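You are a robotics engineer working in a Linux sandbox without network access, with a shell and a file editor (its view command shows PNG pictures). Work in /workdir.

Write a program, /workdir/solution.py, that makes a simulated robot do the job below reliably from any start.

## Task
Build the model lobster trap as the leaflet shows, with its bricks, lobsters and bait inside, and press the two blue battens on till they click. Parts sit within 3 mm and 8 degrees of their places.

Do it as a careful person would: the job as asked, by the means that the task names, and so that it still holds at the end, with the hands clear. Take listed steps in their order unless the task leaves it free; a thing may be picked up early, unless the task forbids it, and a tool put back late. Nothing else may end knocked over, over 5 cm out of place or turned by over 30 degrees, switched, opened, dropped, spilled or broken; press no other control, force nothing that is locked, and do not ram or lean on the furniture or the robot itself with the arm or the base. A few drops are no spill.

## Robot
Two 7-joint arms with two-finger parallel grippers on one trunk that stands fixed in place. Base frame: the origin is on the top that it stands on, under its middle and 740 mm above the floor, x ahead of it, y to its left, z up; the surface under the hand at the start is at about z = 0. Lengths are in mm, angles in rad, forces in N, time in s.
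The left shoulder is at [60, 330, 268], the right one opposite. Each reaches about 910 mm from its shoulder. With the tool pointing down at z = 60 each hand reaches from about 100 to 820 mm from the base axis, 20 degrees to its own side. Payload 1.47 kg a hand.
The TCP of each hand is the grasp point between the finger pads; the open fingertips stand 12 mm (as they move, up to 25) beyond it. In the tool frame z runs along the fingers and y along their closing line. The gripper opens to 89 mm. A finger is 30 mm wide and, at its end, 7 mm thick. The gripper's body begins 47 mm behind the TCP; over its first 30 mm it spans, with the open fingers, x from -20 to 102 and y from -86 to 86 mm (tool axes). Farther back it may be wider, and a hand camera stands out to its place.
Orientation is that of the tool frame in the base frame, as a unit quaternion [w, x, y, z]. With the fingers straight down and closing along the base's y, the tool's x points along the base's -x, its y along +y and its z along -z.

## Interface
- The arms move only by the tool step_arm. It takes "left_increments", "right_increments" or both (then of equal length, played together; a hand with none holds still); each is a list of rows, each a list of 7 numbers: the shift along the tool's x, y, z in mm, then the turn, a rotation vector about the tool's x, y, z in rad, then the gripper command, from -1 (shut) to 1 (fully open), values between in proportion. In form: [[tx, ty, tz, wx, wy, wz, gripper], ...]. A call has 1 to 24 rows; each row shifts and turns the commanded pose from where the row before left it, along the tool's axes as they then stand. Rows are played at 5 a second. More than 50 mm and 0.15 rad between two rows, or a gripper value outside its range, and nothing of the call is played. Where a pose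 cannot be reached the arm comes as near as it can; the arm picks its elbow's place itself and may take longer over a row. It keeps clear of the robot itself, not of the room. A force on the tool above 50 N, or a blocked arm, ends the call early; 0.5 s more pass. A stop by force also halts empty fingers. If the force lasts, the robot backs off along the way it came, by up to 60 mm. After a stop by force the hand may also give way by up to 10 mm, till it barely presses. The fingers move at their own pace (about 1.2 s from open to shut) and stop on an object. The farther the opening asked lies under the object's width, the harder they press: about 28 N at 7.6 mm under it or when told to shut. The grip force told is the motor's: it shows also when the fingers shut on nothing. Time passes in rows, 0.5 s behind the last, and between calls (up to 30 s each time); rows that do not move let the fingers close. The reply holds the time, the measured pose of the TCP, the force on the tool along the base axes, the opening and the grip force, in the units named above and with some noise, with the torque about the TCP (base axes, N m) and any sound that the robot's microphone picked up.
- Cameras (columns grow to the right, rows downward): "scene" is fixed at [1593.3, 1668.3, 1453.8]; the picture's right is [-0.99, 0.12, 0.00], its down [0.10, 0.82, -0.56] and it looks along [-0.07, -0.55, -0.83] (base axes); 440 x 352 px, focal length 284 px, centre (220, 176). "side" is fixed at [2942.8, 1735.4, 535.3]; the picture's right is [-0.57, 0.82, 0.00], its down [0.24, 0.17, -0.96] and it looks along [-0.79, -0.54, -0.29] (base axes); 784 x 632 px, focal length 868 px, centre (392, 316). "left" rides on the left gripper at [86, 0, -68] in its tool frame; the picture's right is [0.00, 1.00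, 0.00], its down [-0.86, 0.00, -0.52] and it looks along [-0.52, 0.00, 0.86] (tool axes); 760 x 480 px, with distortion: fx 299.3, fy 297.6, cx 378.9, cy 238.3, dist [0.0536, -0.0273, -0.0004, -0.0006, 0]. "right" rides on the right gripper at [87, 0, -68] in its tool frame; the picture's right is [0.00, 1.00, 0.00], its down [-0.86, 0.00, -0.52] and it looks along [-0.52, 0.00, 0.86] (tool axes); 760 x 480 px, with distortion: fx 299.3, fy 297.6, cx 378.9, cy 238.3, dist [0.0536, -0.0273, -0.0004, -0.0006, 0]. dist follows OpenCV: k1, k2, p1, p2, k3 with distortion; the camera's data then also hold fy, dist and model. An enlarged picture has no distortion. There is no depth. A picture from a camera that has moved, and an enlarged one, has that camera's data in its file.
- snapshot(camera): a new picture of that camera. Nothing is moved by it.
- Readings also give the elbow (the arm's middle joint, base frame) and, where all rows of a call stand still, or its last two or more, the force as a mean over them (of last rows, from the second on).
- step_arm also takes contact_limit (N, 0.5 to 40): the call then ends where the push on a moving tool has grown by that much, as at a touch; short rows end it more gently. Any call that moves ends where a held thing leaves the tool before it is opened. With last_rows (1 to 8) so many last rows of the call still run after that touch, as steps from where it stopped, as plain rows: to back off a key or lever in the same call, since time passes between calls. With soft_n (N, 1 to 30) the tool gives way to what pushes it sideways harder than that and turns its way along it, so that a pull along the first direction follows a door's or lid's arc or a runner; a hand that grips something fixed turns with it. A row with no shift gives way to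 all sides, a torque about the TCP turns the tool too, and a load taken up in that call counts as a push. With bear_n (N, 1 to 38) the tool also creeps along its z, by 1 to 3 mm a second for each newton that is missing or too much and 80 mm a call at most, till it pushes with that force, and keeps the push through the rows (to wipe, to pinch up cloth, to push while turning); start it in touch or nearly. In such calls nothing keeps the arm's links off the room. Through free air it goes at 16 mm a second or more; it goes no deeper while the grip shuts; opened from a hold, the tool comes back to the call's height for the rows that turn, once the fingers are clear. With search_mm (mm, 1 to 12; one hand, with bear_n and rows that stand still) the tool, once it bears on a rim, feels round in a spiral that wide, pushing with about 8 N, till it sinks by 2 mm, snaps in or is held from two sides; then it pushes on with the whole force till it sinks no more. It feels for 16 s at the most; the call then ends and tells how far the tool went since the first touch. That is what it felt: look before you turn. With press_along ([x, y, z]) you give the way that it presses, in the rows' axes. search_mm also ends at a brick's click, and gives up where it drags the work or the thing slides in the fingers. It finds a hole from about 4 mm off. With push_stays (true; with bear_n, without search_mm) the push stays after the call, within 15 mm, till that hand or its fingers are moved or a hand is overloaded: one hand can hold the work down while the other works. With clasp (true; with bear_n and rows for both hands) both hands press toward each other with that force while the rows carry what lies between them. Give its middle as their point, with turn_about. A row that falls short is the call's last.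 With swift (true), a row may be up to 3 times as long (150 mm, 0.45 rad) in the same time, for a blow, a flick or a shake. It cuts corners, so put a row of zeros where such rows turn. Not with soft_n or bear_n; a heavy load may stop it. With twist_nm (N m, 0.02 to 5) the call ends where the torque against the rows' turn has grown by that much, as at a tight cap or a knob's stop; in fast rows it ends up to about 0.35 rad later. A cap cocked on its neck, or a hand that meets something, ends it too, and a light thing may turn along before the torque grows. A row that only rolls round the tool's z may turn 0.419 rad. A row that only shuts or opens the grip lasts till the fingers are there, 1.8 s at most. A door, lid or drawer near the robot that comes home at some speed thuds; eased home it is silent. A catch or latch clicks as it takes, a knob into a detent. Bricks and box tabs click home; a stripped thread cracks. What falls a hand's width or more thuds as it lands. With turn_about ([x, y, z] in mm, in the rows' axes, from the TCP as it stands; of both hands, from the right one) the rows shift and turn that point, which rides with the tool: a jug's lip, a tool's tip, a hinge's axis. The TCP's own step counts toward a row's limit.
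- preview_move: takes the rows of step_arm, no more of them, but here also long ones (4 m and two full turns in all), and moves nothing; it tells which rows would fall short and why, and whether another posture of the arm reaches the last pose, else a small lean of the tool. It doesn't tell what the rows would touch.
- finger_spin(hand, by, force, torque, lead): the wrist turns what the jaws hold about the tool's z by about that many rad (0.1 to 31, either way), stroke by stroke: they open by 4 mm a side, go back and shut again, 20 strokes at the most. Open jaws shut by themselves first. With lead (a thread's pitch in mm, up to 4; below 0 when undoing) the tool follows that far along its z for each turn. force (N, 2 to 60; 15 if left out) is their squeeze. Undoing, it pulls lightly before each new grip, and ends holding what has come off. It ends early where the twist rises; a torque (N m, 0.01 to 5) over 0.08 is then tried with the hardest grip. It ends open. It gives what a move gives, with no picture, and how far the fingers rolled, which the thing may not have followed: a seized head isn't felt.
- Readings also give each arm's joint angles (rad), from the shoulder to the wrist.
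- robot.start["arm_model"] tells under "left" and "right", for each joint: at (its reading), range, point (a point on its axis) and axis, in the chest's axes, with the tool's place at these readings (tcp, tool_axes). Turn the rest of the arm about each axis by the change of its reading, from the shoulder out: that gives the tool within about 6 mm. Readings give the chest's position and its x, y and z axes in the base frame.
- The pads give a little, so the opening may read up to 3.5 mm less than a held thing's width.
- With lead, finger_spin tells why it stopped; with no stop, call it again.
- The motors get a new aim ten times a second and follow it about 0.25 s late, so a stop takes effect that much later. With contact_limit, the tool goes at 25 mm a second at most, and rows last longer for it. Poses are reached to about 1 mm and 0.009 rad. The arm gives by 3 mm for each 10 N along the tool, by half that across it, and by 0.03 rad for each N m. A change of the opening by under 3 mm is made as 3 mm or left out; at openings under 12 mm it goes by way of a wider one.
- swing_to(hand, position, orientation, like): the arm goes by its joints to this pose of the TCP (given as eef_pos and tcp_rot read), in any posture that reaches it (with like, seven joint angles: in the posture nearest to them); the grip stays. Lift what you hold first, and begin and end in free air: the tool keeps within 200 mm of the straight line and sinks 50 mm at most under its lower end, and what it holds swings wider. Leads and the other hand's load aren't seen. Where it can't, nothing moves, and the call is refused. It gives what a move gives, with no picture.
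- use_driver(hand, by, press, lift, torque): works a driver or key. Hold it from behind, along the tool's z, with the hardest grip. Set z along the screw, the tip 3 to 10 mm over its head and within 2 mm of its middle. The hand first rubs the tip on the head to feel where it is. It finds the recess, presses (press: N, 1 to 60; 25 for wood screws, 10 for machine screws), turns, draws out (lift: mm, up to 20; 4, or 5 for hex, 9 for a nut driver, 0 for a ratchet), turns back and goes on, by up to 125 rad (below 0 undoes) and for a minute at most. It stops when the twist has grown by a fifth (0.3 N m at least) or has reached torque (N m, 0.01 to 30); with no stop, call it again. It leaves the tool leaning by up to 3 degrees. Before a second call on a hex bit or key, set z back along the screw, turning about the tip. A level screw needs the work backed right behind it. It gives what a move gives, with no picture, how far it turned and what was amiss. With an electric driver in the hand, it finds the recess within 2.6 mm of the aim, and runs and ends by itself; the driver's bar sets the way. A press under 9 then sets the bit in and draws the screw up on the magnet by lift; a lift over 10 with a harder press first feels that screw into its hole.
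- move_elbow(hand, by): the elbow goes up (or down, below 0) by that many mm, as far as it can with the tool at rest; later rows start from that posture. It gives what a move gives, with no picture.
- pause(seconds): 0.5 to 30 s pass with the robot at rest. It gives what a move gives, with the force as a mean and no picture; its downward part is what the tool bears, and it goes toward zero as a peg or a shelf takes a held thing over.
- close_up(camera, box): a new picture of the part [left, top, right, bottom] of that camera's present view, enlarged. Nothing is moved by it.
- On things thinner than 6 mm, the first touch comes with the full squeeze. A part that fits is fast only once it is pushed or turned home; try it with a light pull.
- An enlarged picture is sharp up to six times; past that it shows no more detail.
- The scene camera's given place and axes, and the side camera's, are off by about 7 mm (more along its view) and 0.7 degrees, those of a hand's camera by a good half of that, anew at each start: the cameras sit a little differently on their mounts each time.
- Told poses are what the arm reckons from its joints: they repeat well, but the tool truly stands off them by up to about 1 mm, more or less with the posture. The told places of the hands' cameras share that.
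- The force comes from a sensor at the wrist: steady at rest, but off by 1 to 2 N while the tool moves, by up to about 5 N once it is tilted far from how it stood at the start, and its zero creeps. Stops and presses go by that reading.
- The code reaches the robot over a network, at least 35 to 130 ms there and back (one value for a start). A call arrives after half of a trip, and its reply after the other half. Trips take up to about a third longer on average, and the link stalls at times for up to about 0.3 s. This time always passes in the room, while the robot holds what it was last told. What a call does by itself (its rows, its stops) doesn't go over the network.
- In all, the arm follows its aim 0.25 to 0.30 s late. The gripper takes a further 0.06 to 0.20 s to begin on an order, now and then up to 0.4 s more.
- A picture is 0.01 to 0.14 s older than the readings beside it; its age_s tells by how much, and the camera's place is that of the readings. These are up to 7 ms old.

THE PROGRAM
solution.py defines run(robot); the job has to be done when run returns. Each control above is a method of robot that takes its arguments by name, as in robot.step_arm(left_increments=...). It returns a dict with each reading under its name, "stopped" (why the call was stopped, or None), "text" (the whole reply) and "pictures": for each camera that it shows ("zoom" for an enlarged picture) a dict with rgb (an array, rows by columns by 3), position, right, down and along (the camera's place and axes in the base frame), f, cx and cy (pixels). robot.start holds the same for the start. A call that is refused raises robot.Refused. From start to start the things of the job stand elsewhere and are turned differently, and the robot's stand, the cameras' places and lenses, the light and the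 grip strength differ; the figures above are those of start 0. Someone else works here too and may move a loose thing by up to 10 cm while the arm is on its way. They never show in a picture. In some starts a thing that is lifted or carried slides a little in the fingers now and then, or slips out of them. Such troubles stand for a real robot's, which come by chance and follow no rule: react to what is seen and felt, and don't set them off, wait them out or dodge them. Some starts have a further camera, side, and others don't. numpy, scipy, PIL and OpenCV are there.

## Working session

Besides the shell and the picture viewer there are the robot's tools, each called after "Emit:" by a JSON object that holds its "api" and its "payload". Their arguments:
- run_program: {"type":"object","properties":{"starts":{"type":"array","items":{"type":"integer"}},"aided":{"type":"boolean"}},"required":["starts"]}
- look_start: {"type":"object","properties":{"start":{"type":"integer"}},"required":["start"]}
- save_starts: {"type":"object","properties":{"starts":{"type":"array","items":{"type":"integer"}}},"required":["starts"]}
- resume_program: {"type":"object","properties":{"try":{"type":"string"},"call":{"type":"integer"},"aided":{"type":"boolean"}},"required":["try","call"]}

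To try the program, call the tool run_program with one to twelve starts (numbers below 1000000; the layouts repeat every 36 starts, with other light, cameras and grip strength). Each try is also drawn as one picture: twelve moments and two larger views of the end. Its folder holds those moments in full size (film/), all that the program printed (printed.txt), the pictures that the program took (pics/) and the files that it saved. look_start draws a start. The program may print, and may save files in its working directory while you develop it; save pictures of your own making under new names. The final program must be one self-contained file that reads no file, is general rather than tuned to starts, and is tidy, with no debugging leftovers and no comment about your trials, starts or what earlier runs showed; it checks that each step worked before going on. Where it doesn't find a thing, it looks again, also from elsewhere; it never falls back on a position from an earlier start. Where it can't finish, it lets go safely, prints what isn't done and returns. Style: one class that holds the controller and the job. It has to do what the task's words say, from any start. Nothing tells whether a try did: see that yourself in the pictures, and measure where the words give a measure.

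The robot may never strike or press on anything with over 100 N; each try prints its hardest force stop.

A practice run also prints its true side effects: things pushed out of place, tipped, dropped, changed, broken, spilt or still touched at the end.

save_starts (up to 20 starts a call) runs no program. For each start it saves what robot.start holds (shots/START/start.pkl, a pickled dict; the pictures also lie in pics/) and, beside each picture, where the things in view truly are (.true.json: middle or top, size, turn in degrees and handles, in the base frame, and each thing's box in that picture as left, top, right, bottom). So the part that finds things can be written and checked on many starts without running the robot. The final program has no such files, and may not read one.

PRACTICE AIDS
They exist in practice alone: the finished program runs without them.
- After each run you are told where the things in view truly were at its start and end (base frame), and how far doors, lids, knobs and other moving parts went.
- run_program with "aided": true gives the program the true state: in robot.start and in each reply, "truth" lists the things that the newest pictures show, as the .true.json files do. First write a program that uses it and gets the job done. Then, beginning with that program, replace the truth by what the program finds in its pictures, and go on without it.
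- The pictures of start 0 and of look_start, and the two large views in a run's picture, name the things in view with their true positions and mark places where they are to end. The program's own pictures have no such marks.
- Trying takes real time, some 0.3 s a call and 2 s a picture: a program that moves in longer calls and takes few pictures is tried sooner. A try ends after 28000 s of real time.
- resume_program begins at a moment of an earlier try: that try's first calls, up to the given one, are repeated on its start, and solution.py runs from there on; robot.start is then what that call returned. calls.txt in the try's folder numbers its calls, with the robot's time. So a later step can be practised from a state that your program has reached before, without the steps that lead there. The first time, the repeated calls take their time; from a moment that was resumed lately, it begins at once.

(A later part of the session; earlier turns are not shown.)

```bash
cd /workdir && sed -n 330,600p src/d_sight.py
```

```text
    level = np.abs(tangents[:, 2]) < 0.7
    ground = relief([(form, shifted(rest, Z * 100))], eye, form.radius, CELL, 0)
    top = np.c_[ground.corner + CELL * np.argwhere(ground.heights > 0), ground.heights[ground.heights > 0] - 100]
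    return apply(rest, edges[level, :3]), unit(np.cross(Z, tangents[level])), top


def sightings(form, rest, period, views, area, most, blur):
    """Likely poses of a shape that lies as in rest, shifted and turned by up to a period, the best first."""
    points, normals, top = top_view(form, rest)
    level = np.median(points[:, 2]) if period else apply(rest, form.middle)[2]
    plan = cv2.GaussianBlur(plan_view(views, area, level, form.hue), (0, 0), blur)
    corner, middle = area.min(0), apply(rest, form.middle) * (1, 1, 0)
    inside = cv2.fillConvexPoly(np.zeros(plan.shape[:2], np.float32), ((area - corner) / CELL).astype(np.int32), 1)
    if ((plan[..., 2] + 0.5) * inside).max() < 0.3:
        return []
    reach = np.linalg.norm((points - middle)[:, :2], axis=1).max()
    half = int(reach / CELL) + 3
    plan = cv2.copyMakeBorder(plan, half, half, half, half, cv2.BORDER_CONSTANT)
    found = []
    for yaw in np.linspace(0, period, int(period * reach / (7 * blur)) + 1, endpoint=False):
        spin = pose(yaw=yaw) @ pose(-middle)
        template = np.zeros((2 * half + 1, 2 * half + 1, 3), np.float32)
        for places, channels, values in ((points, slice(0, 2), doubled(normals @ spin[:3, :3].T)), (top, 2, 0.7)):
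            columns, rows = np.rint(apply(spin, places)[:, :2] / CELL).astype(int).T + half
            np.add.at(template[..., channels], (rows, columns), values / len(places))
        score = cv2.matchTemplate(plan, template, cv2.TM_CCORR) * inside
        rows, columns = np.nonzero((score == cv2.dilate(score, np.ones((7, 7)))) & (score > 0.07))
        for k in np.argsort(-score[rows, columns])[:most]:
            place = (corner[0] + CELL * columns[k], corner[1] + CELL * rows[k], 0)
            found.append((score[rows[k], columns[k]], pose(place) @ spin @ rest))
    return sorted(found, key=lambda item: -item[0])


def pose_gap(sort, first, second):
    """How far (mm) a part's corners lie apart in two poses, in its nearest like turn."""
    corners = sort.shape.corners * (0, 0, 1) if sort.round else sort.shape.corners
    return min(np.linalg.norm(apply(first @ flip, corners) - apply(second, corners), axis=1).max() for flip in sort.flips)


def overlap(form, where, bodies):
    """Whether a shape, without its pegs, runs well into one of the bodies."""
    points = np.vstack([form.inner, thinned(form.edges[:, :3], 300)])
    points = apply(where, points[points[:, 2] >= 0])
    for body, place, *_ in bodies:
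        if np.linalg.norm(apply(place, body.middle) - apply(where, form.middle)) < body.radius + form.radius:
            depth = depth_in(body.solids, apply(invert(place), points))
            if (depth > 1.5).mean() > 0.02 or (depth > -2).mean() > 0.6:
                return True
    return False


def standing_doubt(sort, where, shift, loose):
    """The sigma of a thing on the table; a loose one may also lean."""
    spin = 0 if sort.round and abs(where[2, 2]) > 0.9 else min(1.3 * shift / sort.shape.radius, 0.2)
    rise, tilt = (4, min(7 / sort.shape.radius, 0.25)) if loose else (0.3, 0.004)
    return doubt(where, shift, rise, spin, tilt, sort.shape.middle)


def free_doubt(form, where, shift):
    """The sigma of a shape whose points may be off by about a distance in any way."""
    sigma = np.diag(np.r_[np.full(3, shift), np.minimum(shift / spread_of(form), 0.25)])
    sigma[:3, 3:] = np.cross(form.middle, sigma[3:, 3:]).T
    return sigma


def held_doubt(sort, tool, held, slide, aside):
    """The sigma of a part that may have slid down between the pads, or aside; held is its pose in the tool's axes."""
    wobble = 0.04 if sort.name == "lobster" else 0.01
    pitch = max(slide, aside) * min(1.5 / sort.shape.radius, 0.025)
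    ways = np.array([Z, tool[2, :3] * (1, 0, 1)]) * slide
    scales = np.diag([0, 0, 0, wobble, pitch, wobble])
    scales[:3, :3] = np.linalg.cholesky(np.diag([aside, 0.6, 0.5]) ** 2 + ways.T @ ways / 2)
    return doubt(held, 1, 1, 1, 1, invert(held)[:3, 3]) @ scales


def grade(fit):
    return fit.share + 0.4 * min(fit.tint, 1.5 * fit.share)


def settle(sort, fit, views, others):
    """A freely fitted part, refitted as lying in one of its resting ways where the views allow that."""
    middle, options = apply(fit.pose, sort.shape.middle), []
    for rest in sort.usual + sort.rests:
        for flip in sort.flips:
            axes = (fit.pose @ flip)[:3, :3]
            if sort.round and abs(rest[2, 2]) < 0.5:
                axes = axes @ turn(Z * (np.arctan2(axes[2, 1], axes[2, 0]) - np.arctan2(rest[2, 1], rest[2, 0])))
            up = axes @ rest[2, :3]
            height = apply(rest, sort.shape.middle)[2]
            if up[2] > 0.97 and abs(height - middle[2]) < 4:
                axes = turn(unit(np.cross(up, Z)) * np.arccos(min(up[2], 1))) @ axes
                options.append((up[2], pose(np.r_[middle[:2], height] - axes @ sort.shape.middle, axes)))
    if options:
        start = max(options, key=lambda option: option[0])[1]
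        flat = fit_pose(sort.shape, start, views, others, standing_doubt(sort, start, 1.5, False))
        if grade(flat) > grade(fit) - 0.04:
            return flat
    return fit


def locate(sort, count, views, area, others):
    """The best fits of up to count things of a sort that lie in a usual way and run into none of the other bodies."""
    form, starts = sort.shape, []
    blur, shift = (0.6, 3.5 if sort.round else 2.4) if sort.seats else (1.8, 13)
    for rest in sort.usual:
        upright_ = abs(rest[2, 2]) > 0.9
        mirrored = any(np.allclose((rest @ flip @ invert(rest))[:3, :3], turn(Z * np.pi), atol=0.01) for flip in sort.flips)
        period = 0 if sort.round and upright_ else np.pi if mirrored else 2 * np.pi
        picked = []
        for score, where in sightings(form, rest, period, views, area, 3 * count + 6, blur)[:300]:
            if all(pose_gap(sort, where, earlier) > 8 + 0.1 * form.radius for _, earlier in picked):
                if not overlap(form, where, others):
                    picked.append((score, where))
                    if len(picked) == 2 * count + 2:
                        break
        starts += picked
    loose, fits = form.radius < 75 and form.colours != WOOD, []
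    for _, where in sorted(starts, key=lambda start: -start[0])[:3 * count + 3]:
        fit = fit_pose(form, where, views, others, standing_doubt(sort, where, shift, loose))
        fits.append(settle(sort, fit, views, others) if loose else fit)
    return best_apart(form, fits, others)


def best_apart(form, fits, others):
    """The fits that run neither into the other bodies nor into better fits, the best first."""
    chosen = []
    for fit in sorted(fits, key=grade, reverse=True):
        if not overlap(form, fit.pose, others + [(form, earlier.pose) for earlier in chosen]):
            chosen.append(fit)
    return chosen


# ---------------------------------------------------------------- finding a part that has fallen

def unexplained(view, form, area, others):
    """A view's edge field and the share of a shape's colour, ever more shrunk, without what other bodies account for.
    What lies before a body of that colour, the leaflet's drawings or the area's border counts less."""
    kept, shaded = (np.full(view.smooth.shape[:2], value, np.float32) for value in (1, 0.3))
    inside = np.pad(area + 30 * unit(area.mean(0) - area), ((0, 0), (0, 1)))
    cv2.fillConvexPoly(shaded, cv2.convexHull(project(view, inside)[0].astype(np.int32)), 1)
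    for body, where, _ in others:
        index = visible_edges(view, body, where, [each for each in others if each[1] is not where], 3000)
        pixels, depth = project(view, apply(where, body.edges[index, :3]))
        for pixel, radius in zip(np.rint(pixels).astype(int).tolist(), 2.2 * view.f / depth):
            cv2.circle(kept, pixel, int(radius + 0.5), 0, -1)
        for part in body.solids if set(body.colours) & {*form.colours, "paper"} else ():
            pixels, depth = project(view, apply(where, part.corners))
            if depth.min() > 20:
                cv2.fillConvexPoly(shaded, cv2.convexHull(pixels.astype(np.int32)), 0.3 if body.hue == ("paper",) else 0.6)
    colour = colour_map(view, form.colours) * shaded * free_pixels(view) / 255
    maps = [np.dstack([edge_map(view, 0) * (kept * cv2.dilate(colour, np.ones((5, 5))))[..., None], colour])]
    for _ in range(5):
        maps.append(cv2.pyrDown(maps[-1]))
    return maps


def spread_of(form):
    """How far (mm) a shape's points move for a turn of one radian about each of its axes."""
    spread = form.edges[:, :3].var(0)
    return np.sqrt(spread.sum() - spread)


def spun(axes, vectors):
    return axes @ Rotation.from_rotvec(vectors).as_matrix().astype(np.float32)


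def come_to_rest(form, places, axes, ground, rng):
    """Lets copies of a shape tip over on a height map, their middles above the places. Gives middles and axes."""
    points = np.vstack([rng.permutation(form.corners)[:16], rng.permutation(form.edges[:, :3])[:int(form.radius / 3) + 16]])
    points, spread, rows = np.float32(points - form.middle), spread_of(form), np.arange(len(axes))
    offsets, heights = np.float32((places - ground.corner) / ground.step + 0.5), np.float32(ground.heights)
    lowest_z, lowest_axes = np.full(len(axes), np.inf), axes.copy()
    for step in 0.6 * spread.mean() * 0.7 ** np.arange(12):
        x, y, z = (axes[:, k] @ points.T for k in range(3))
        needed = heights[np.int32(x / ground.step + offsets[:, :1]), np.int32(y / ground.step + offsets[:, 1:])] - z
        support = needed.argmax(1)
        lower = needed[rows, support] < lowest_z
        lowest_z[lower], lowest_axes[lower] = needed[rows, support][lower], axes[lower]
        axes = spun(axes, step * unit(np.cross(points[support], axes[:, 2]) / spread) / np.maximum(spread, step))
    return np.float32(np.c_[places, lowest_z]), lowest_axes


def rough_scores(form, middles, axes, views, maps, blur, most):
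    """How well many poses of a shape agree with what is unexplained in the views; blur is in mm."""
    rng = np.random.default_rng(most)
    edges, inner = np.float32(rng.permutation(form.edges)[:most]), rng.permutation(form.inner)[:most // 4]
    points = np.float32(np.vstack([edges[:, :3], edges[:, :3] + edges[:, 3:6], inner]) - form.middle)
    edge, tint, edge_count, count = 0, 0, 0.1 * most, len(edges)
    for view, levels in zip(views, maps):
        eyes = ((np.float32(view.pose[:3, 3]) - middles)[:, None] @ axes)[:, 0]
        first, second = (eyes @ edges[:, k:k + 3].T > (points[:count] * edges[:, k:k + 3]).sum(1) for k in (6, 9))
        facing = np.where(edges[:, 12] > 0, first | second, first ^ second)
        back = np.float32(view.pose[:3, :3].T) @ axes
        x, y, z = (back[:, k] @ points.T - (back[:, k] * eyes).sum(1, keepdims=True) for k in range(3))
        z = np.maximum(z, 1)
        x, y = x / z, y / z
        dx, dy = (each[:, count:2 * count] - each[:, :count] for each in (x, y))
        shrink = 2 ** int(np.clip(np.rint(np.log2(blur * view.f / np.median(z[:, 0]))), 0, 5))
        columns, rows = (np.delete(each, np.s_[count:2 * count], 1) * float(view.f / shrink) + float(centre / shrink)
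                         for each, centre in zip((x, y), view.centre))
        field = cv2.remap(levels[shrink.bit_length() - 1], columns, rows, cv2.INTER_LINEAR)
        along = (field[:, :count, 0] * (dy * dy - dx * dx) - 2 * field[:, :count, 1] * dx * dy) / (dx * dx + dy * dy + 1e-12)
        edge, edge_count, tint = edge + (along * facing).sum(1), edge_count + facing.sum(1), tint + field[:, count:, 2].mean(1)
    return edge / edge_count + 0.3 * tint / len(views)


def locate_fallen(sort, views, area, others):
    """The best fits of a part that lies in any way on the table or on the other bodies."""
    form, rng, count = sort.shape, np.random.default_rng(0), 12000
    low, high, blur = area.min(0), area.max(0), min(5, form.radius / 10)
    ground = relief([each[:2] for each in others], (low + high) / 2, (high - low).max() / 2 + form.radius + 30, 3, 1.5)
    maps = [unexplained(view, form, area, others) for view in views]

    def dropped(places):
        return come_to_rest(form, places, np.float32(Rotation.from_quat(rng.normal(size=(len(places), 4))).as_matrix()),
                            ground, rng)

    def ranked(batches, blur_, most):
        """The best of each set of like poses."""
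        order = np.argsort(-np.concatenate([rough_scores(form, *batch, views, maps, blur_, most) for batch in batches]))
        places, turned = (np.concatenate(each)[order[:count]] for each in zip(*batches))
        keys = np.rint(np.c_[places / (4 * blur), 3 * turned[..., 2], 3 * turned[..., 0] * (not sort.round)])
        best = np.sort(np.unique(keys, axis=0, return_index=True)[1])[:2000]
        return places[best], turned[best]

    middles, axes = ranked([dropped(rng.uniform(low, high, (count, 2))) for _ in range(int(np.prod(high - low) / 3e4) + 1)], 5, 48)
    middles, axes = ranked([(middles, axes), dropped(middles[np.arange(count) % 60, :2] + rng.uniform(-4, 4, (count, 2)))], blur, 240)
    for kept, step in ((400, blur), (200, 0.7 * blur), (100, 0.5 * blur), (60, 0.3 * blur), (40, 0.2 * blur)):
        parents = np.arange(count // 2) % min(kept, len(axes))
        shifts, turns = np.float32(rng.normal(size=(2, len(parents), 3)) * step * rng.random((len(parents), 1)))
        middles, axes = ranked([(middles[parents] + shifts, spun(axes[parents], turns / spread_of(form)))], 0.7 * step, 240)
    starts = []
    for middle, turned in zip(middles[:60], map(upright, axes)):
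        where = pose(middle - turned @ form.middle, turned)
        if all(pose_gap(sort, where, earlier) > 5 for earlier in starts):
            starts.append(where)
    fits = [fit_pose(form, where, views, others, free_doubt(form, where, 2)) for where in starts[:int(4 + 400 / form.radius)]]
    return best_apart(form, [settle(sort, fit, views, others) for fit in sorted(fits, key=grade)[-3:]], others)


def mount_errors(sights, floor):
    """The twists by which the two cameras sit off their told places, and the floor's pose.

    Sights are (hand, told camera pose, the floor's fit in that picture). Each arm may stand a little off as a whole.
    """
    weights = []
    for _, told, fit in sights:
        step = invert(fit.pose) @ told
        carry = np.block([[step[:3, :3], np.cross(step[:3, 3], step[:3, :3].T).T], [np.zeros((3, 3)), step[:3, :3]]])
        wobble = carry * np.repeat([0.4, 0.0008], 3)
        spread = np.linalg.inv(fit.evidence + np.eye(6) * 1e-4) + wobble @ wobble.T
        weights.append(np.linalg.cholesky(np.linalg.inv(spread)).T)

    def unpacked(values):
        mounts, offsets = values[3:].reshape(2, 2, 6) * np.repeat([1, 0.002], 3)
        place = twisted(floor, np.r_[values[:2], 0, 0, 0, values[2] / 200])
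        return dict(zip(HANDS, 8 * mounts)), place, dict(zip(HANDS, offsets))

    def misses(values):
        mounts, place, offsets = unpacked(values)
        seen = (told @ invert(twisted(told, mounts[hand])) @ twisted(place, offsets[hand]) for hand, told, _ in sights)
        rows = [weight @ twist_between(fit.pose, where) for (_, _, fit), weight, where in zip(sights, weights, seen)]
        return np.concatenate(rows + [values[3:]])

    return unpacked(least_squares(misses, np.zeros(27), loss="soft_l1").x)[:2]
```

```bash
cd /workdir && sed -n 1,450p src/f_job.py
```

```text
# ---------------------------------------------------------------- the controller and the job

DOWN = np.diag([-1.0, 1.0, -1.0])
REACH = np.array([(60, -760), (920, -760), (920, 760), (60, 760)], np.float32)
CRUISE = 140
SWING_LEVEL = 330
MOST_SWIVEL, MOST_SAG = 1.3, 130
MEETING = np.array([480.0, 0, 200])
SEEN, SURE = 0.7, 0.85
NEARLY_HOME = 4
ATTEMPTS = 10
TRUNK = shape([lathe(0, 0, [(60, 0), (60, 900)], 8)] + [lathe(60, 330 * s, [(65, 0), (65, 300)], 8) for s in SIDES])
FIXTURES = {"leaflet": 1, "tray": 2}
STOCK = {**FIXTURES, **{name: len(KINDS[name].seats) for name in PARTS}}


class Setback(Exception):
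    """Something did not go as planned."""


class NoWay(Setback):
    """An arm can't get to a pose."""


class DeadEnd(Exception):
    """The job can't be finished."""


def other(hand):
    return "left" if hand == "right" else "right"


def middle_of(thing):
    return apply(thing.pose, thing.sort.shape.middle)


def corners_of(thing, margin=0):
    """The corners of a thing's bounding box, widened by a margin."""
    corners = thing.sort.shape.corners
    return apply(thing.pose, box(*zip(corners.min(0) - margin, corners.max(0) + margin), spacing=1e3).corners)


def seated(sort, where, seat):
    """Whether a part sits in a seat; a batten stands a little proud till it is pressed."""
    return pose_gap(sort, where, seat) < (4 if sort.name == "batten" else 3)


def levelled(where):
    """The nearest pose that stands level on the table."""
    return pose(where[:3, 3] * (1, 1, 0), yaw=np.arctan2(where[1, 0], where[0, 0]))


class TrapBuilder:
    """Builds the model lobster trap: one hand carries each part while the camera of the other one watches."""

    def __init__(self, robot):
        start = robot.start
        chest = pose(start["chest position"], upright(np.transpose(start["chest axes"])))
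        self.robot = robot
        self.readings = dict(start)
        self.arm = {hand: arm_of(start["arm_model"][hand], chest) for hand in HANDS}
        self.lens = {hand: start["pictures"][hand] for hand in HANDS}
        self.mount = {hand: np.zeros(6) for hand in HANDS}
        self.cast = {hand: np.zeros(2) for hand in HANDS}
        self.aim = {hand: self.tool(hand) for hand in HANDS}
        self.opening = dict.fromkeys(HANDS, OPEN)
        self.things = []
        self.floor = None
        self.assembly = KINDS["floor"].shape
        self.table = REACH
        self.bare_table = None
        self.load = None
        self.focus = MEETING
        self.shunned = []
        self.clicked = False

    # ------------------------------------------------------------ readings and what is known

    def call(self, control, **arguments):
        """Uses one of the robot's controls, listens for a click, and notices a part that has left the fingers."""
        try:
            reply = getattr(self.robot, control)(**arguments)
        except self.robot.Refused as refusal:
            raise NoWay(f"{control} was refused: {refusal}") from refusal
        self.readings.update(reply)
        heard = " ".join(line for line in reply["text"].splitlines() if line.startswith("heard"))
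        self.clicked = self.clicked or "snap" in heard or "click" in heard
        load = self.load
        if load and self.readings[load.hand + "_finger_gap"] < load.gap / 2:
            self.load, self.focus = None, self.tool(load.hand)[:3, 3]
            self.forget([load.thing])
            raise Setback(f"the {load.thing.sort.name} slipped out of the fingers")
        return reply

    def tool(self, hand):
        w, x, y, z = self.readings[hand + "_tcp_rot"]
        return pose(self.readings[hand + "_eef_pos"], Rotation.from_quat([x, y, z, w]).as_matrix())

    def joints(self, hand):
        return np.array(self.readings[hand + "_joint angles"], float)

    def gap(self, hand):
        return int(np.clip(round(self.readings[hand + "_finger_gap"]), 0, OPEN))

    def carries(self, hand):
        return self.load is not None and self.load.hand == hand

    def bodies(self, *skipped):
        """Shapes and poses of the things that stand somewhere, but for the skipped ones."""
        skipped += (self.load.thing,) if self.load else ()
        return [(thing.sort.shape, thing.pose) for thing in self.things if all(thing is not s for s in skipped)]

    def screens(self, point, *skipped):
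        """The bodies that may hide something near a point."""
        return [(form, where, 0) for form, where in self.bodies(*skipped)
                if np.linalg.norm(apply(where, form.middle) - point) < form.radius + 220]

    def loose(self, name=None):
        return [thing for thing in self.things
                if thing.seat is None and thing is not self.floor and name in (None, thing.sort.name)]

    def built(self):
        """The wooden parts of the trap as far as it stands."""
        return [self.floor] + [thing for thing in self.things if thing.seat is not None and thing.sort.shape.colours == WOOD]

    def note(self, sort, where, stray=False):
        self.things.append(Record(sort=sort, pose=where, seat=None, stray=stray))
        return self.things[-1]

    def forget(self, things):
        self.things = [thing for thing in self.things if all(thing is not lost for lost in things)]

    def move_floor(self, where):
        self.floor.pose = levelled(where)
        for thing in self.things:
            if thing.seat is not None:
                thing.pose = self.floor.pose @ thing.seat

    # ------------------------------------------------------------ moving the arms

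    def send(self, hand, rows, **options):
        """Plays twists as rows and tells whether all of them ran."""
        grip = 2 * self.opening[hand] / OPEN - 1
        rows, stopped = [[*map(float, row), grip] for row in rows], None
        for first in range(0, len(rows), 24):
            stopped = stopped or self.call("step_arm", **{hand + "_increments": rows[first:first + 24]}, **options)["stopped"]
        if stopped:
            self.aim[hand] = self.tool(hand)
        return not stopped

    def play(self, hand, path, **options):
        start, self.aim[hand] = self.aim[hand], path[-1]
        return self.send(hand, [twist_between(a, b) for a, b in zip([start] + path, path)], **options)

    def feel_to(self, hand, target, step=5.0, force=8):
        """Moves slowly from where the tool truly is to a pose, and tells whether nothing was touched on the way."""
        self.aim[hand] = self.tool(hand)
        return self.play(hand, glide(self.aim[hand], target, step), contact_limit=force)

    def set_fingers(self, hand, opening):
        self.opening[hand] = opening
        self.send(hand, np.zeros((1, 6)))

    def outline(self, hand):
        """Points on the hand and on what it carries, in the tool's axes."""
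        points = [thinned(part, 250) for part in hand_points(self.gap(hand), self.gap(hand))]
        if self.carries(hand):
            form = self.load.thing.sort.shape
            points.append(apply(self.load.pose, np.vstack([form.corners, thinned(form.edges[:, :3], 150)])))
        return np.vstack(points)

    def lifted(self, hand, tool, level=CRUISE):
        """A tool pose, raised till all of the hand and its load is above a level."""
        return shifted(tool, Z * max(0, level - apply(tool, self.outline(hand))[:, 2].min()))

    def balls(self, hand, joints):
        """Balls that cover an arm with its hand and load, for rows of joint angles."""
        own = HAND_BALLS
        if self.carries(hand):
            corners = corners_of(Record(sort=self.load.thing.sort, pose=self.load.pose))
            own = np.vstack([own, np.c_[corners, np.full(len(corners), 20)]])
        arm = self.arm[hand]
        return np.concatenate([link_balls(arm, joints), moved_balls(arm_state(arm, joints)[0], own)], 1)

    def tall(self):
        """Balls along the upper edges of the leaflet, which stands as high as the shoulders."""
        points = np.vstack([apply(sheet.pose, sheet.sort.shape.edges[::5, :3]) for sheet in self.loose("leaflet")] + [Z * 1e4])
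        return np.pad(points[points[:, 2] > 170], ((0, 0), (0, 1)))

    def surroundings(self):
        """Height maps that keep the hands, and the arms' links, off everything that stands round them."""
        bodies = self.bodies()
        return relief(bodies + [(TRUNK, pose())], (400, 0), 900, 10, 18), relief(bodies, (400, 0), 900, 15, 62)

    def margins(self, hand, tools, joints, grounds, others):
        """For poses of an arm: how far (mm) it stays above the things, off the other arm's balls and off the leaflet."""
        points, balls = self.outline(hand), self.balls(hand, joints)
        links = balls[:, 6:19, :3] - Z * balls[:, 6:19, 3:]
        above = headroom(grounds[0], np.array([apply(tool, points) for tool in tools]))
        above = np.minimum(above, headroom(grounds[1], links) + 15)
        return above, ball_gap(balls, others), link_gap(self.arm[hand], joints, self.tall())

    def route(self, hand, target, spacing, berth):
        """A path to a pose above the things that the arm can follow freely, or None.
        It keeps a spacing from the other arm, and ends a berth away from the leaflet."""
        arm, start, grounds = self.arm[hand], self.aim[hand], self.surroundings()
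        others = self.balls(other(hand), self.joints(other(hand))[None])[0]
        _, (spaced,), (offset,) = self.margins(hand, [start], self.joints(hand)[None], grounds, others)
        least = min(0.1, leeway(arm, self.joints(hand)) - 0.01)
        for level, winding in product((CRUISE, 210, 310), (0, 1, -1)):
            up, over = self.lifted(hand, start, level), self.lifted(hand, target, level)
            rise, across = glide(start, up, 25) + [up], glide(up, over, 42, winding) + [over]
            path = rise + across + glide(over, target, 25) + [target]
            joints = follow(arm, self.joints(hand), path)
            if joints is None or leeway(arm, joints).min() < least or abs(joints[-1, 2]) > MOST_SWIVEL:
                continue
            clear, apart, off = self.margins(hand, path, joints, grounds, others)
            if clear[len(rise):].min() > 12 and apart.min() > min(spacing, spaced - 2) and off[-1] > berth \
                    and off.min() > min(5, offset - 1, berth) and sag(arm, joints[-1]) < MOST_SAG:
                return path
        return None

    def swing(self, hand, target, swivel=0.0):
        """Goes to a pose by the joints, into a new posture. The arm is drawn in while it passes close by the leaflet."""
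        arm, joints, stops = self.arm[hand], self.joints(hand), [(target, swivel)]
        if link_gap(arm, np.linspace(joints, postures(arm, target[None], swivel)[0][0], 12)[1:-1], self.tall()).min() < 18:
            stops[:0] = (drawn_in(arm, self.aim[hand], 430), joints[2]), (drawn_in(arm, target, 430), swivel)
        for tool, roll in stops:
            x, y, z, w = Rotation.from_matrix(tool[:3, :3]).as_quat().tolist()
            reply = self.call("swing_to", hand=hand, position=tool[:3, 3].tolist(), orientation=[w, x, y, z],
                              like=postures(arm, tool[None], roll)[0][0].tolist())
            self.aim[hand] = self.tool(hand) if reply["stopped"] else tool
            if reply["stopped"]:
                raise Setback(reply["stopped"])

    def rise(self, hand, level=CRUISE):
        """Lifts the hand straight up, slowly at first, to a level and clear of what stands round it."""
        level = max(level, relief(self.bodies(), self.aim[hand][:3, 3], 45, 5, 5).heights.max() + 15)
        top = self.lifted(hand, self.aim[hand], level)
        heights = np.cumsum(np.minimum(3 * 1.3 ** np.arange(30), 25))
        path = [shifted(self.aim[hand], Z * z) for z in heights[heights < top[2, 3] - self.aim[hand][2, 3]]]
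        if not self.play(hand, path + [top, top]):
            raise Setback("the hand was stopped while it rose")
        self.aim[hand] = self.tool(hand)

    def retreat(self, hand):
        """Draws an empty hand away from what lies between its fingers."""
        if abs(self.aim[hand][2, 1]) > 0.1:
            self.feel_to(hand, backed(self.aim[hand], 100))
        self.rise(hand)

    def raise_elbow(self, hand):
        """Brings the elbow back on top, unless that takes the arm close to the leaflet."""
        arm, joints = self.arm[hand], self.joints(hand)
        way = np.linspace(joints, postures(arm, self.aim[hand][None])[0][0], 4)
        gaps, low = link_gap(arm, way, self.tall()), sag(arm, joints)
        if (2 if gaps[0] < 45 else 6) < low < MOST_SAG and gaps[1:].min() > min(gaps[0], 20) and abs(joints[2]) < MOST_SWIVEL:
            self.call("move_elbow", hand=hand, by=float(low + 10))

    def travel(self, hand, target, make_way=True):
        """Goes to a pose above the things. If need be the other arm makes way, and this one swings into a new posture."""
        (joints,), _, (gap,) = clear_postures(self.arm[hand], target[None], self.tall())
        spacing, berth = 20, min(10, gap - 4)
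        path = self.route(hand, target, spacing, berth)
        if path is None and make_way and not self.carries(other(hand)):
            crowded = np.linalg.norm((target[:3, 3] - self.arm[other(hand)].points[0])[:2]) < 290
            self.park(other(hand), False, crowded)
            spacing = 0 if crowded else spacing
            path = self.route(hand, target, spacing, berth)
        if path is None:
            self.rise(hand, SWING_LEVEL)
            self.swing(hand, drawn_in(self.arm[hand], self.lifted(hand, target, SWING_LEVEL), 570), joints[2])
            path = self.route(hand, target, spacing, berth - 6)
        if path is None or not self.play(hand, path) or np.linalg.norm((self.tool(hand) - target)[:3, 3]) > 15:
            self.aim[hand] = self.tool(hand)
            raise NoWay("there is no free way for the arm")
        self.raise_elbow(hand)

    @contextmanager
    def trying(self, tool):
        """Shuns a tool pose from now on if what is done there fails."""
        try:
            yield
        except Setback:
            self.shunned.append(tool)
            raise

    def park(self, hand, make_way=True, far=False):
        """Takes a hand out of the way; far, the whole arm leans aside and leaves room round its shoulder."""
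        place = np.multiply((-20, 790, 490) if far else (380, 520, 380), (1, HANDS[hand], 1))
        options = np.array([pose(place, DOWN, yaw) for yaw in np.arange(12) * np.pi / 6])
        joints, room = postures(self.arm[hand], options)
        target = options[np.argmin(np.abs(joints[:, 6] - self.joints(hand)[6]) + 100 * (room < 0.3))]
        if far:
            self.rise(hand, SWING_LEVEL)
            self.swing(hand, target)
        else:
            self.travel(hand, target, make_way)

    # ------------------------------------------------------------ looking

    def look(self, hand, points=None):
        """A view from a hand's camera, enlarged to hold the points."""
        lens = self.lens[hand]
        size = np.array(lens["rgb"].shape[1::-1])
        low, high = np.zeros(2), size
        if points is not None:
            local = apply(invert(self.tool(hand) @ CAMERA), points)
            pixels = np.clip(local[:, :2] / np.maximum(local[:, 2:], 1) * lens["f"] + (lens["cx"], lens["cy"]), 0, size)
            half = size / 2 * np.clip(((np.ptp(pixels, axis=0) + 30) / size).max(), 0.2, 1)
            centre = np.clip((pixels.min(0) + pixels.max(0)) / 2, half, size - half)
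            low, high = centre - half, centre + half
        box_ = [int(round(value)) for value in (*low, *high)]
        picture = self.call("close_up", camera=hand, box=box_)["pictures"]["zoom"]
        blockers = [(hand_shape(self.gap(each)), self.tool(each), 1.5) for each in HANDS]
        view = view_of(picture, blockers + [(CAMERA_SHAPE, self.tool(other(hand)), 3)])
        view.hand, view.pose, view.cast = hand, twisted(view.told, self.mount[hand]), self.cast[hand]
        return view

    def viewpoints(self, hand, point, distances, elevations, others):
        """The poses from which a hand's camera can look at a point, with the arm's joint angles and leeway there."""
        tools = np.array([looking(point, distance, heading, np.radians(elevation), 0.1) for distance in distances
                          for elevation in elevations for heading in np.arange(18) * np.pi / 9])
        joints, room = postures(self.arm[hand], tools)
        clear, apart, off = self.margins(hand, tools, joints, self.surroundings(), others)
        good = (room > 0.25) & (clear > 25) & (apart > 35) & (off > 15)
        return tools[good], joints[good], room[good]

    def inspect(self, point, radius, count=3, hands=None):
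        """Views of a spot from several sides, taken by the hand that gets round it best."""
        others = self.balls(self.load.hand, self.joints(self.load.hand)[None])[0] if self.load else np.zeros((1, 4))
        for farther, elevation in ((1, 62), (1.3, 50), (1.6, 72)):
            options = {hand: self.viewpoints(hand, point, [farther * max(280, 1.8 * radius)], [elevation], others)
                       for hand in hands or HANDS if not self.carries(hand)}
            hand = max(options, key=lambda each: len(options[each][0]) + np.tanh(HANDS[each] * point[1] / 200) * 4)
            tools, joints, _ = options[hand]
            if len(tools) > 2:
                break
        order = np.argsort(joints[:, 6] * (1 if self.joints(hand)[6] < 0 else -1))
        self.opening[hand], views = OPEN, []
        for k in sorted({int((n + 0.5) * len(order) / count) for n in range(count)}) if len(order) else ():
            with suppress(NoWay):
                self.travel(hand, tools[order[k]])
                views.append(self.look(hand, point + circle(radius, 12)))
        return views

    def overview(self):
        """Views of the whole table from high above."""
        views = []
        for hand in HANDS:
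            self.opening[hand] = OPEN
            self.rise(hand, 360)
        tours = {hand: [looking(np.array([500, side * 270, 0]), 520, np.radians(-side * heading), np.radians(70), 0.1)
                        for heading in (35, 120, 210, 300)] for hand, side in HANDS.items()}
        for hand in sorted(HANDS, key=lambda each: -HANDS[each] * self.aim[each][1, 3]):
            self.swing(hand, tours[hand][0])
        for hand in HANDS:
            for tool in tours[hand]:
                self.travel(hand, tool)
                views.append(self.look(hand))
            self.cast[hand][:] = colour_cast(views[-len(tours[hand]):])
            self.park(hand)
        return views

    def calibrate(self, views):
        """Learns from views of the floor how the two cameras sit on their mounts."""
        form, where, sights = self.assembly, self.floor.pose, []
        for view in views:
            others = self.screens(where[:3, 3], *self.built())
            fit = fit_pose(form, where, [view], others, doubt(where, 6, 0.5, 0.012, 0.002))
            fit = fit_pose(form, fit.pose, [view], others, doubt(where, 1.5, 2, 0.004, 0.006))
            if fit.count > 200 and fit.share > 0.4:
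                fit.pose = view.told @ invert(view.pose) @ fit.pose
                sights.append((view.hand, view.told, fit))
        if len({hand for hand, _, _ in sights}) < 2:
            raise Setback("the cameras don't both show the trap's floor")
        self.mount, where = mount_errors(sights, where)
        self.move_floor(where)
        for view in views:
            view.pose = twisted(view.told, self.mount[view.hand])

    def inset(self, point):
        """How far a point lies inside the table's outline."""
        return cv2.pointPolygonTest(np.float32(self.table), (float(point[0]), float(point[1])), True)

    def in_trap(self, point):
        return (np.abs(apply(invert(self.floor.pose), point)) < np.abs(self.assembly.corners).max(0))[:2].all()

    def area_round(self, point, radius):
        """The part of the table round a point."""
        disc = np.float32((point + circle(radius, 12))[:, :2])
        size, outline = cv2.intersectConvexConvex(disc, np.float32(self.table))
        return outline.reshape(-1, 2) if size > radius ** 2 / 2 else disc

    def find_floor(self, views, area, least=0.3):
        """Looks for the trap in an area and tells whether it is there."""
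        fits = locate(kind("floor", self.assembly, usual=[pose()]), 1, views, area, [])
        if not fits or fits[0].share < least:
            return False
        self.floor = self.floor or self.note(KINDS["floor"], fits[0].pose)
        self.move_floor(fits[0].pose)
        return True

    def missing(self, name):
        return STOCK[name] - sum(thing.sort.name == name for thing in self.things)

    def gather(self, scenes, names, least=SEEN, fallen=False):
        """Looks in scenes (views, area) for the things of these names that aren't known yet. Gives the doubtful finds."""
        added, finds = True, []
        while added:
            others, added, finds = [(form, where, 0) for form, where in self.bodies()], False, []
            for sort in map(KINDS.get, names):
                for views, area in [scene for scene in scenes if scene[0] and self.missing(sort.name)]:
                    fits = [fit for fit in locate(sort, self.missing(sort.name), views, area, others)
                            if not self.in_trap(apply(fit.pose, sort.shape.middle))]
                    if fallen and sort.seats and not (fits and grade(fits[0]) > SURE + 0.1):
                        fits += locate_fallen(sort, views, area, others)
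                    finds += [(sort, fit) for fit in fits if self.inset(apply(fit.pose, sort.shape.middle)) > 10]
            # an end frame has nearly all the edges of the net frame, so it gets the first claim on a place
            finds.sort(key=lambda find: 0.08 * (find[0].name == "net frame") - grade(find[1]))
            for sort, fit in finds:
                if self.missing(sort.name) and grade(fit) > (SURE if added else least) and \
                        not overlap(sort.shape, fit.pose, self.bodies()):
                    added = bool(self.note(sort, fit.pose, fallen))
        return [Record(sort=sort, pose=fit.pose) for sort, fit in finds if sort.seats and grade(fit) > 0.55]

    def survey(self):
        """Finds the trap's floor, the trays, the leaflet and the parts."""
        self.forget(self.loose())
        wide = self.overview()
        self.table = table_outline(wide, REACH)
        if not self.find_floor(wide, self.table):
            raise Setback("the trap's floor isn't to be seen")
        self.calibrate(wide)
        self.gather([(wide, self.table)], FIXTURES)
        self.calibrate(wide + [view for hand in HANDS for view in self.inspect(middle_of(self.floor), 160, 2, [hand])])
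        self.bare_table = plan_view(wide, REACH, 0, ("table",))[..., 2] > 0.1
        scenes = [(self.inspect(middle_of(tray), 230), self.area_round(middle_of(tray), 340)) for tray in self.loose("tray")]
        self.forget(self.loose("tray"))
        self.gather(scenes, PARTS)
        self.gather(scenes, ("tray",))
        self.gather([(wide, self.table)], ("tray",))

    def review(self, point, radius=200, count=3, least=SURE):
        """Looks afresh at all that stands round a point, and more closely at a doubtful find."""
        point = np.r_[point[:2], 20]
        views = self.inspect(point, radius, count)
        if not views:
```

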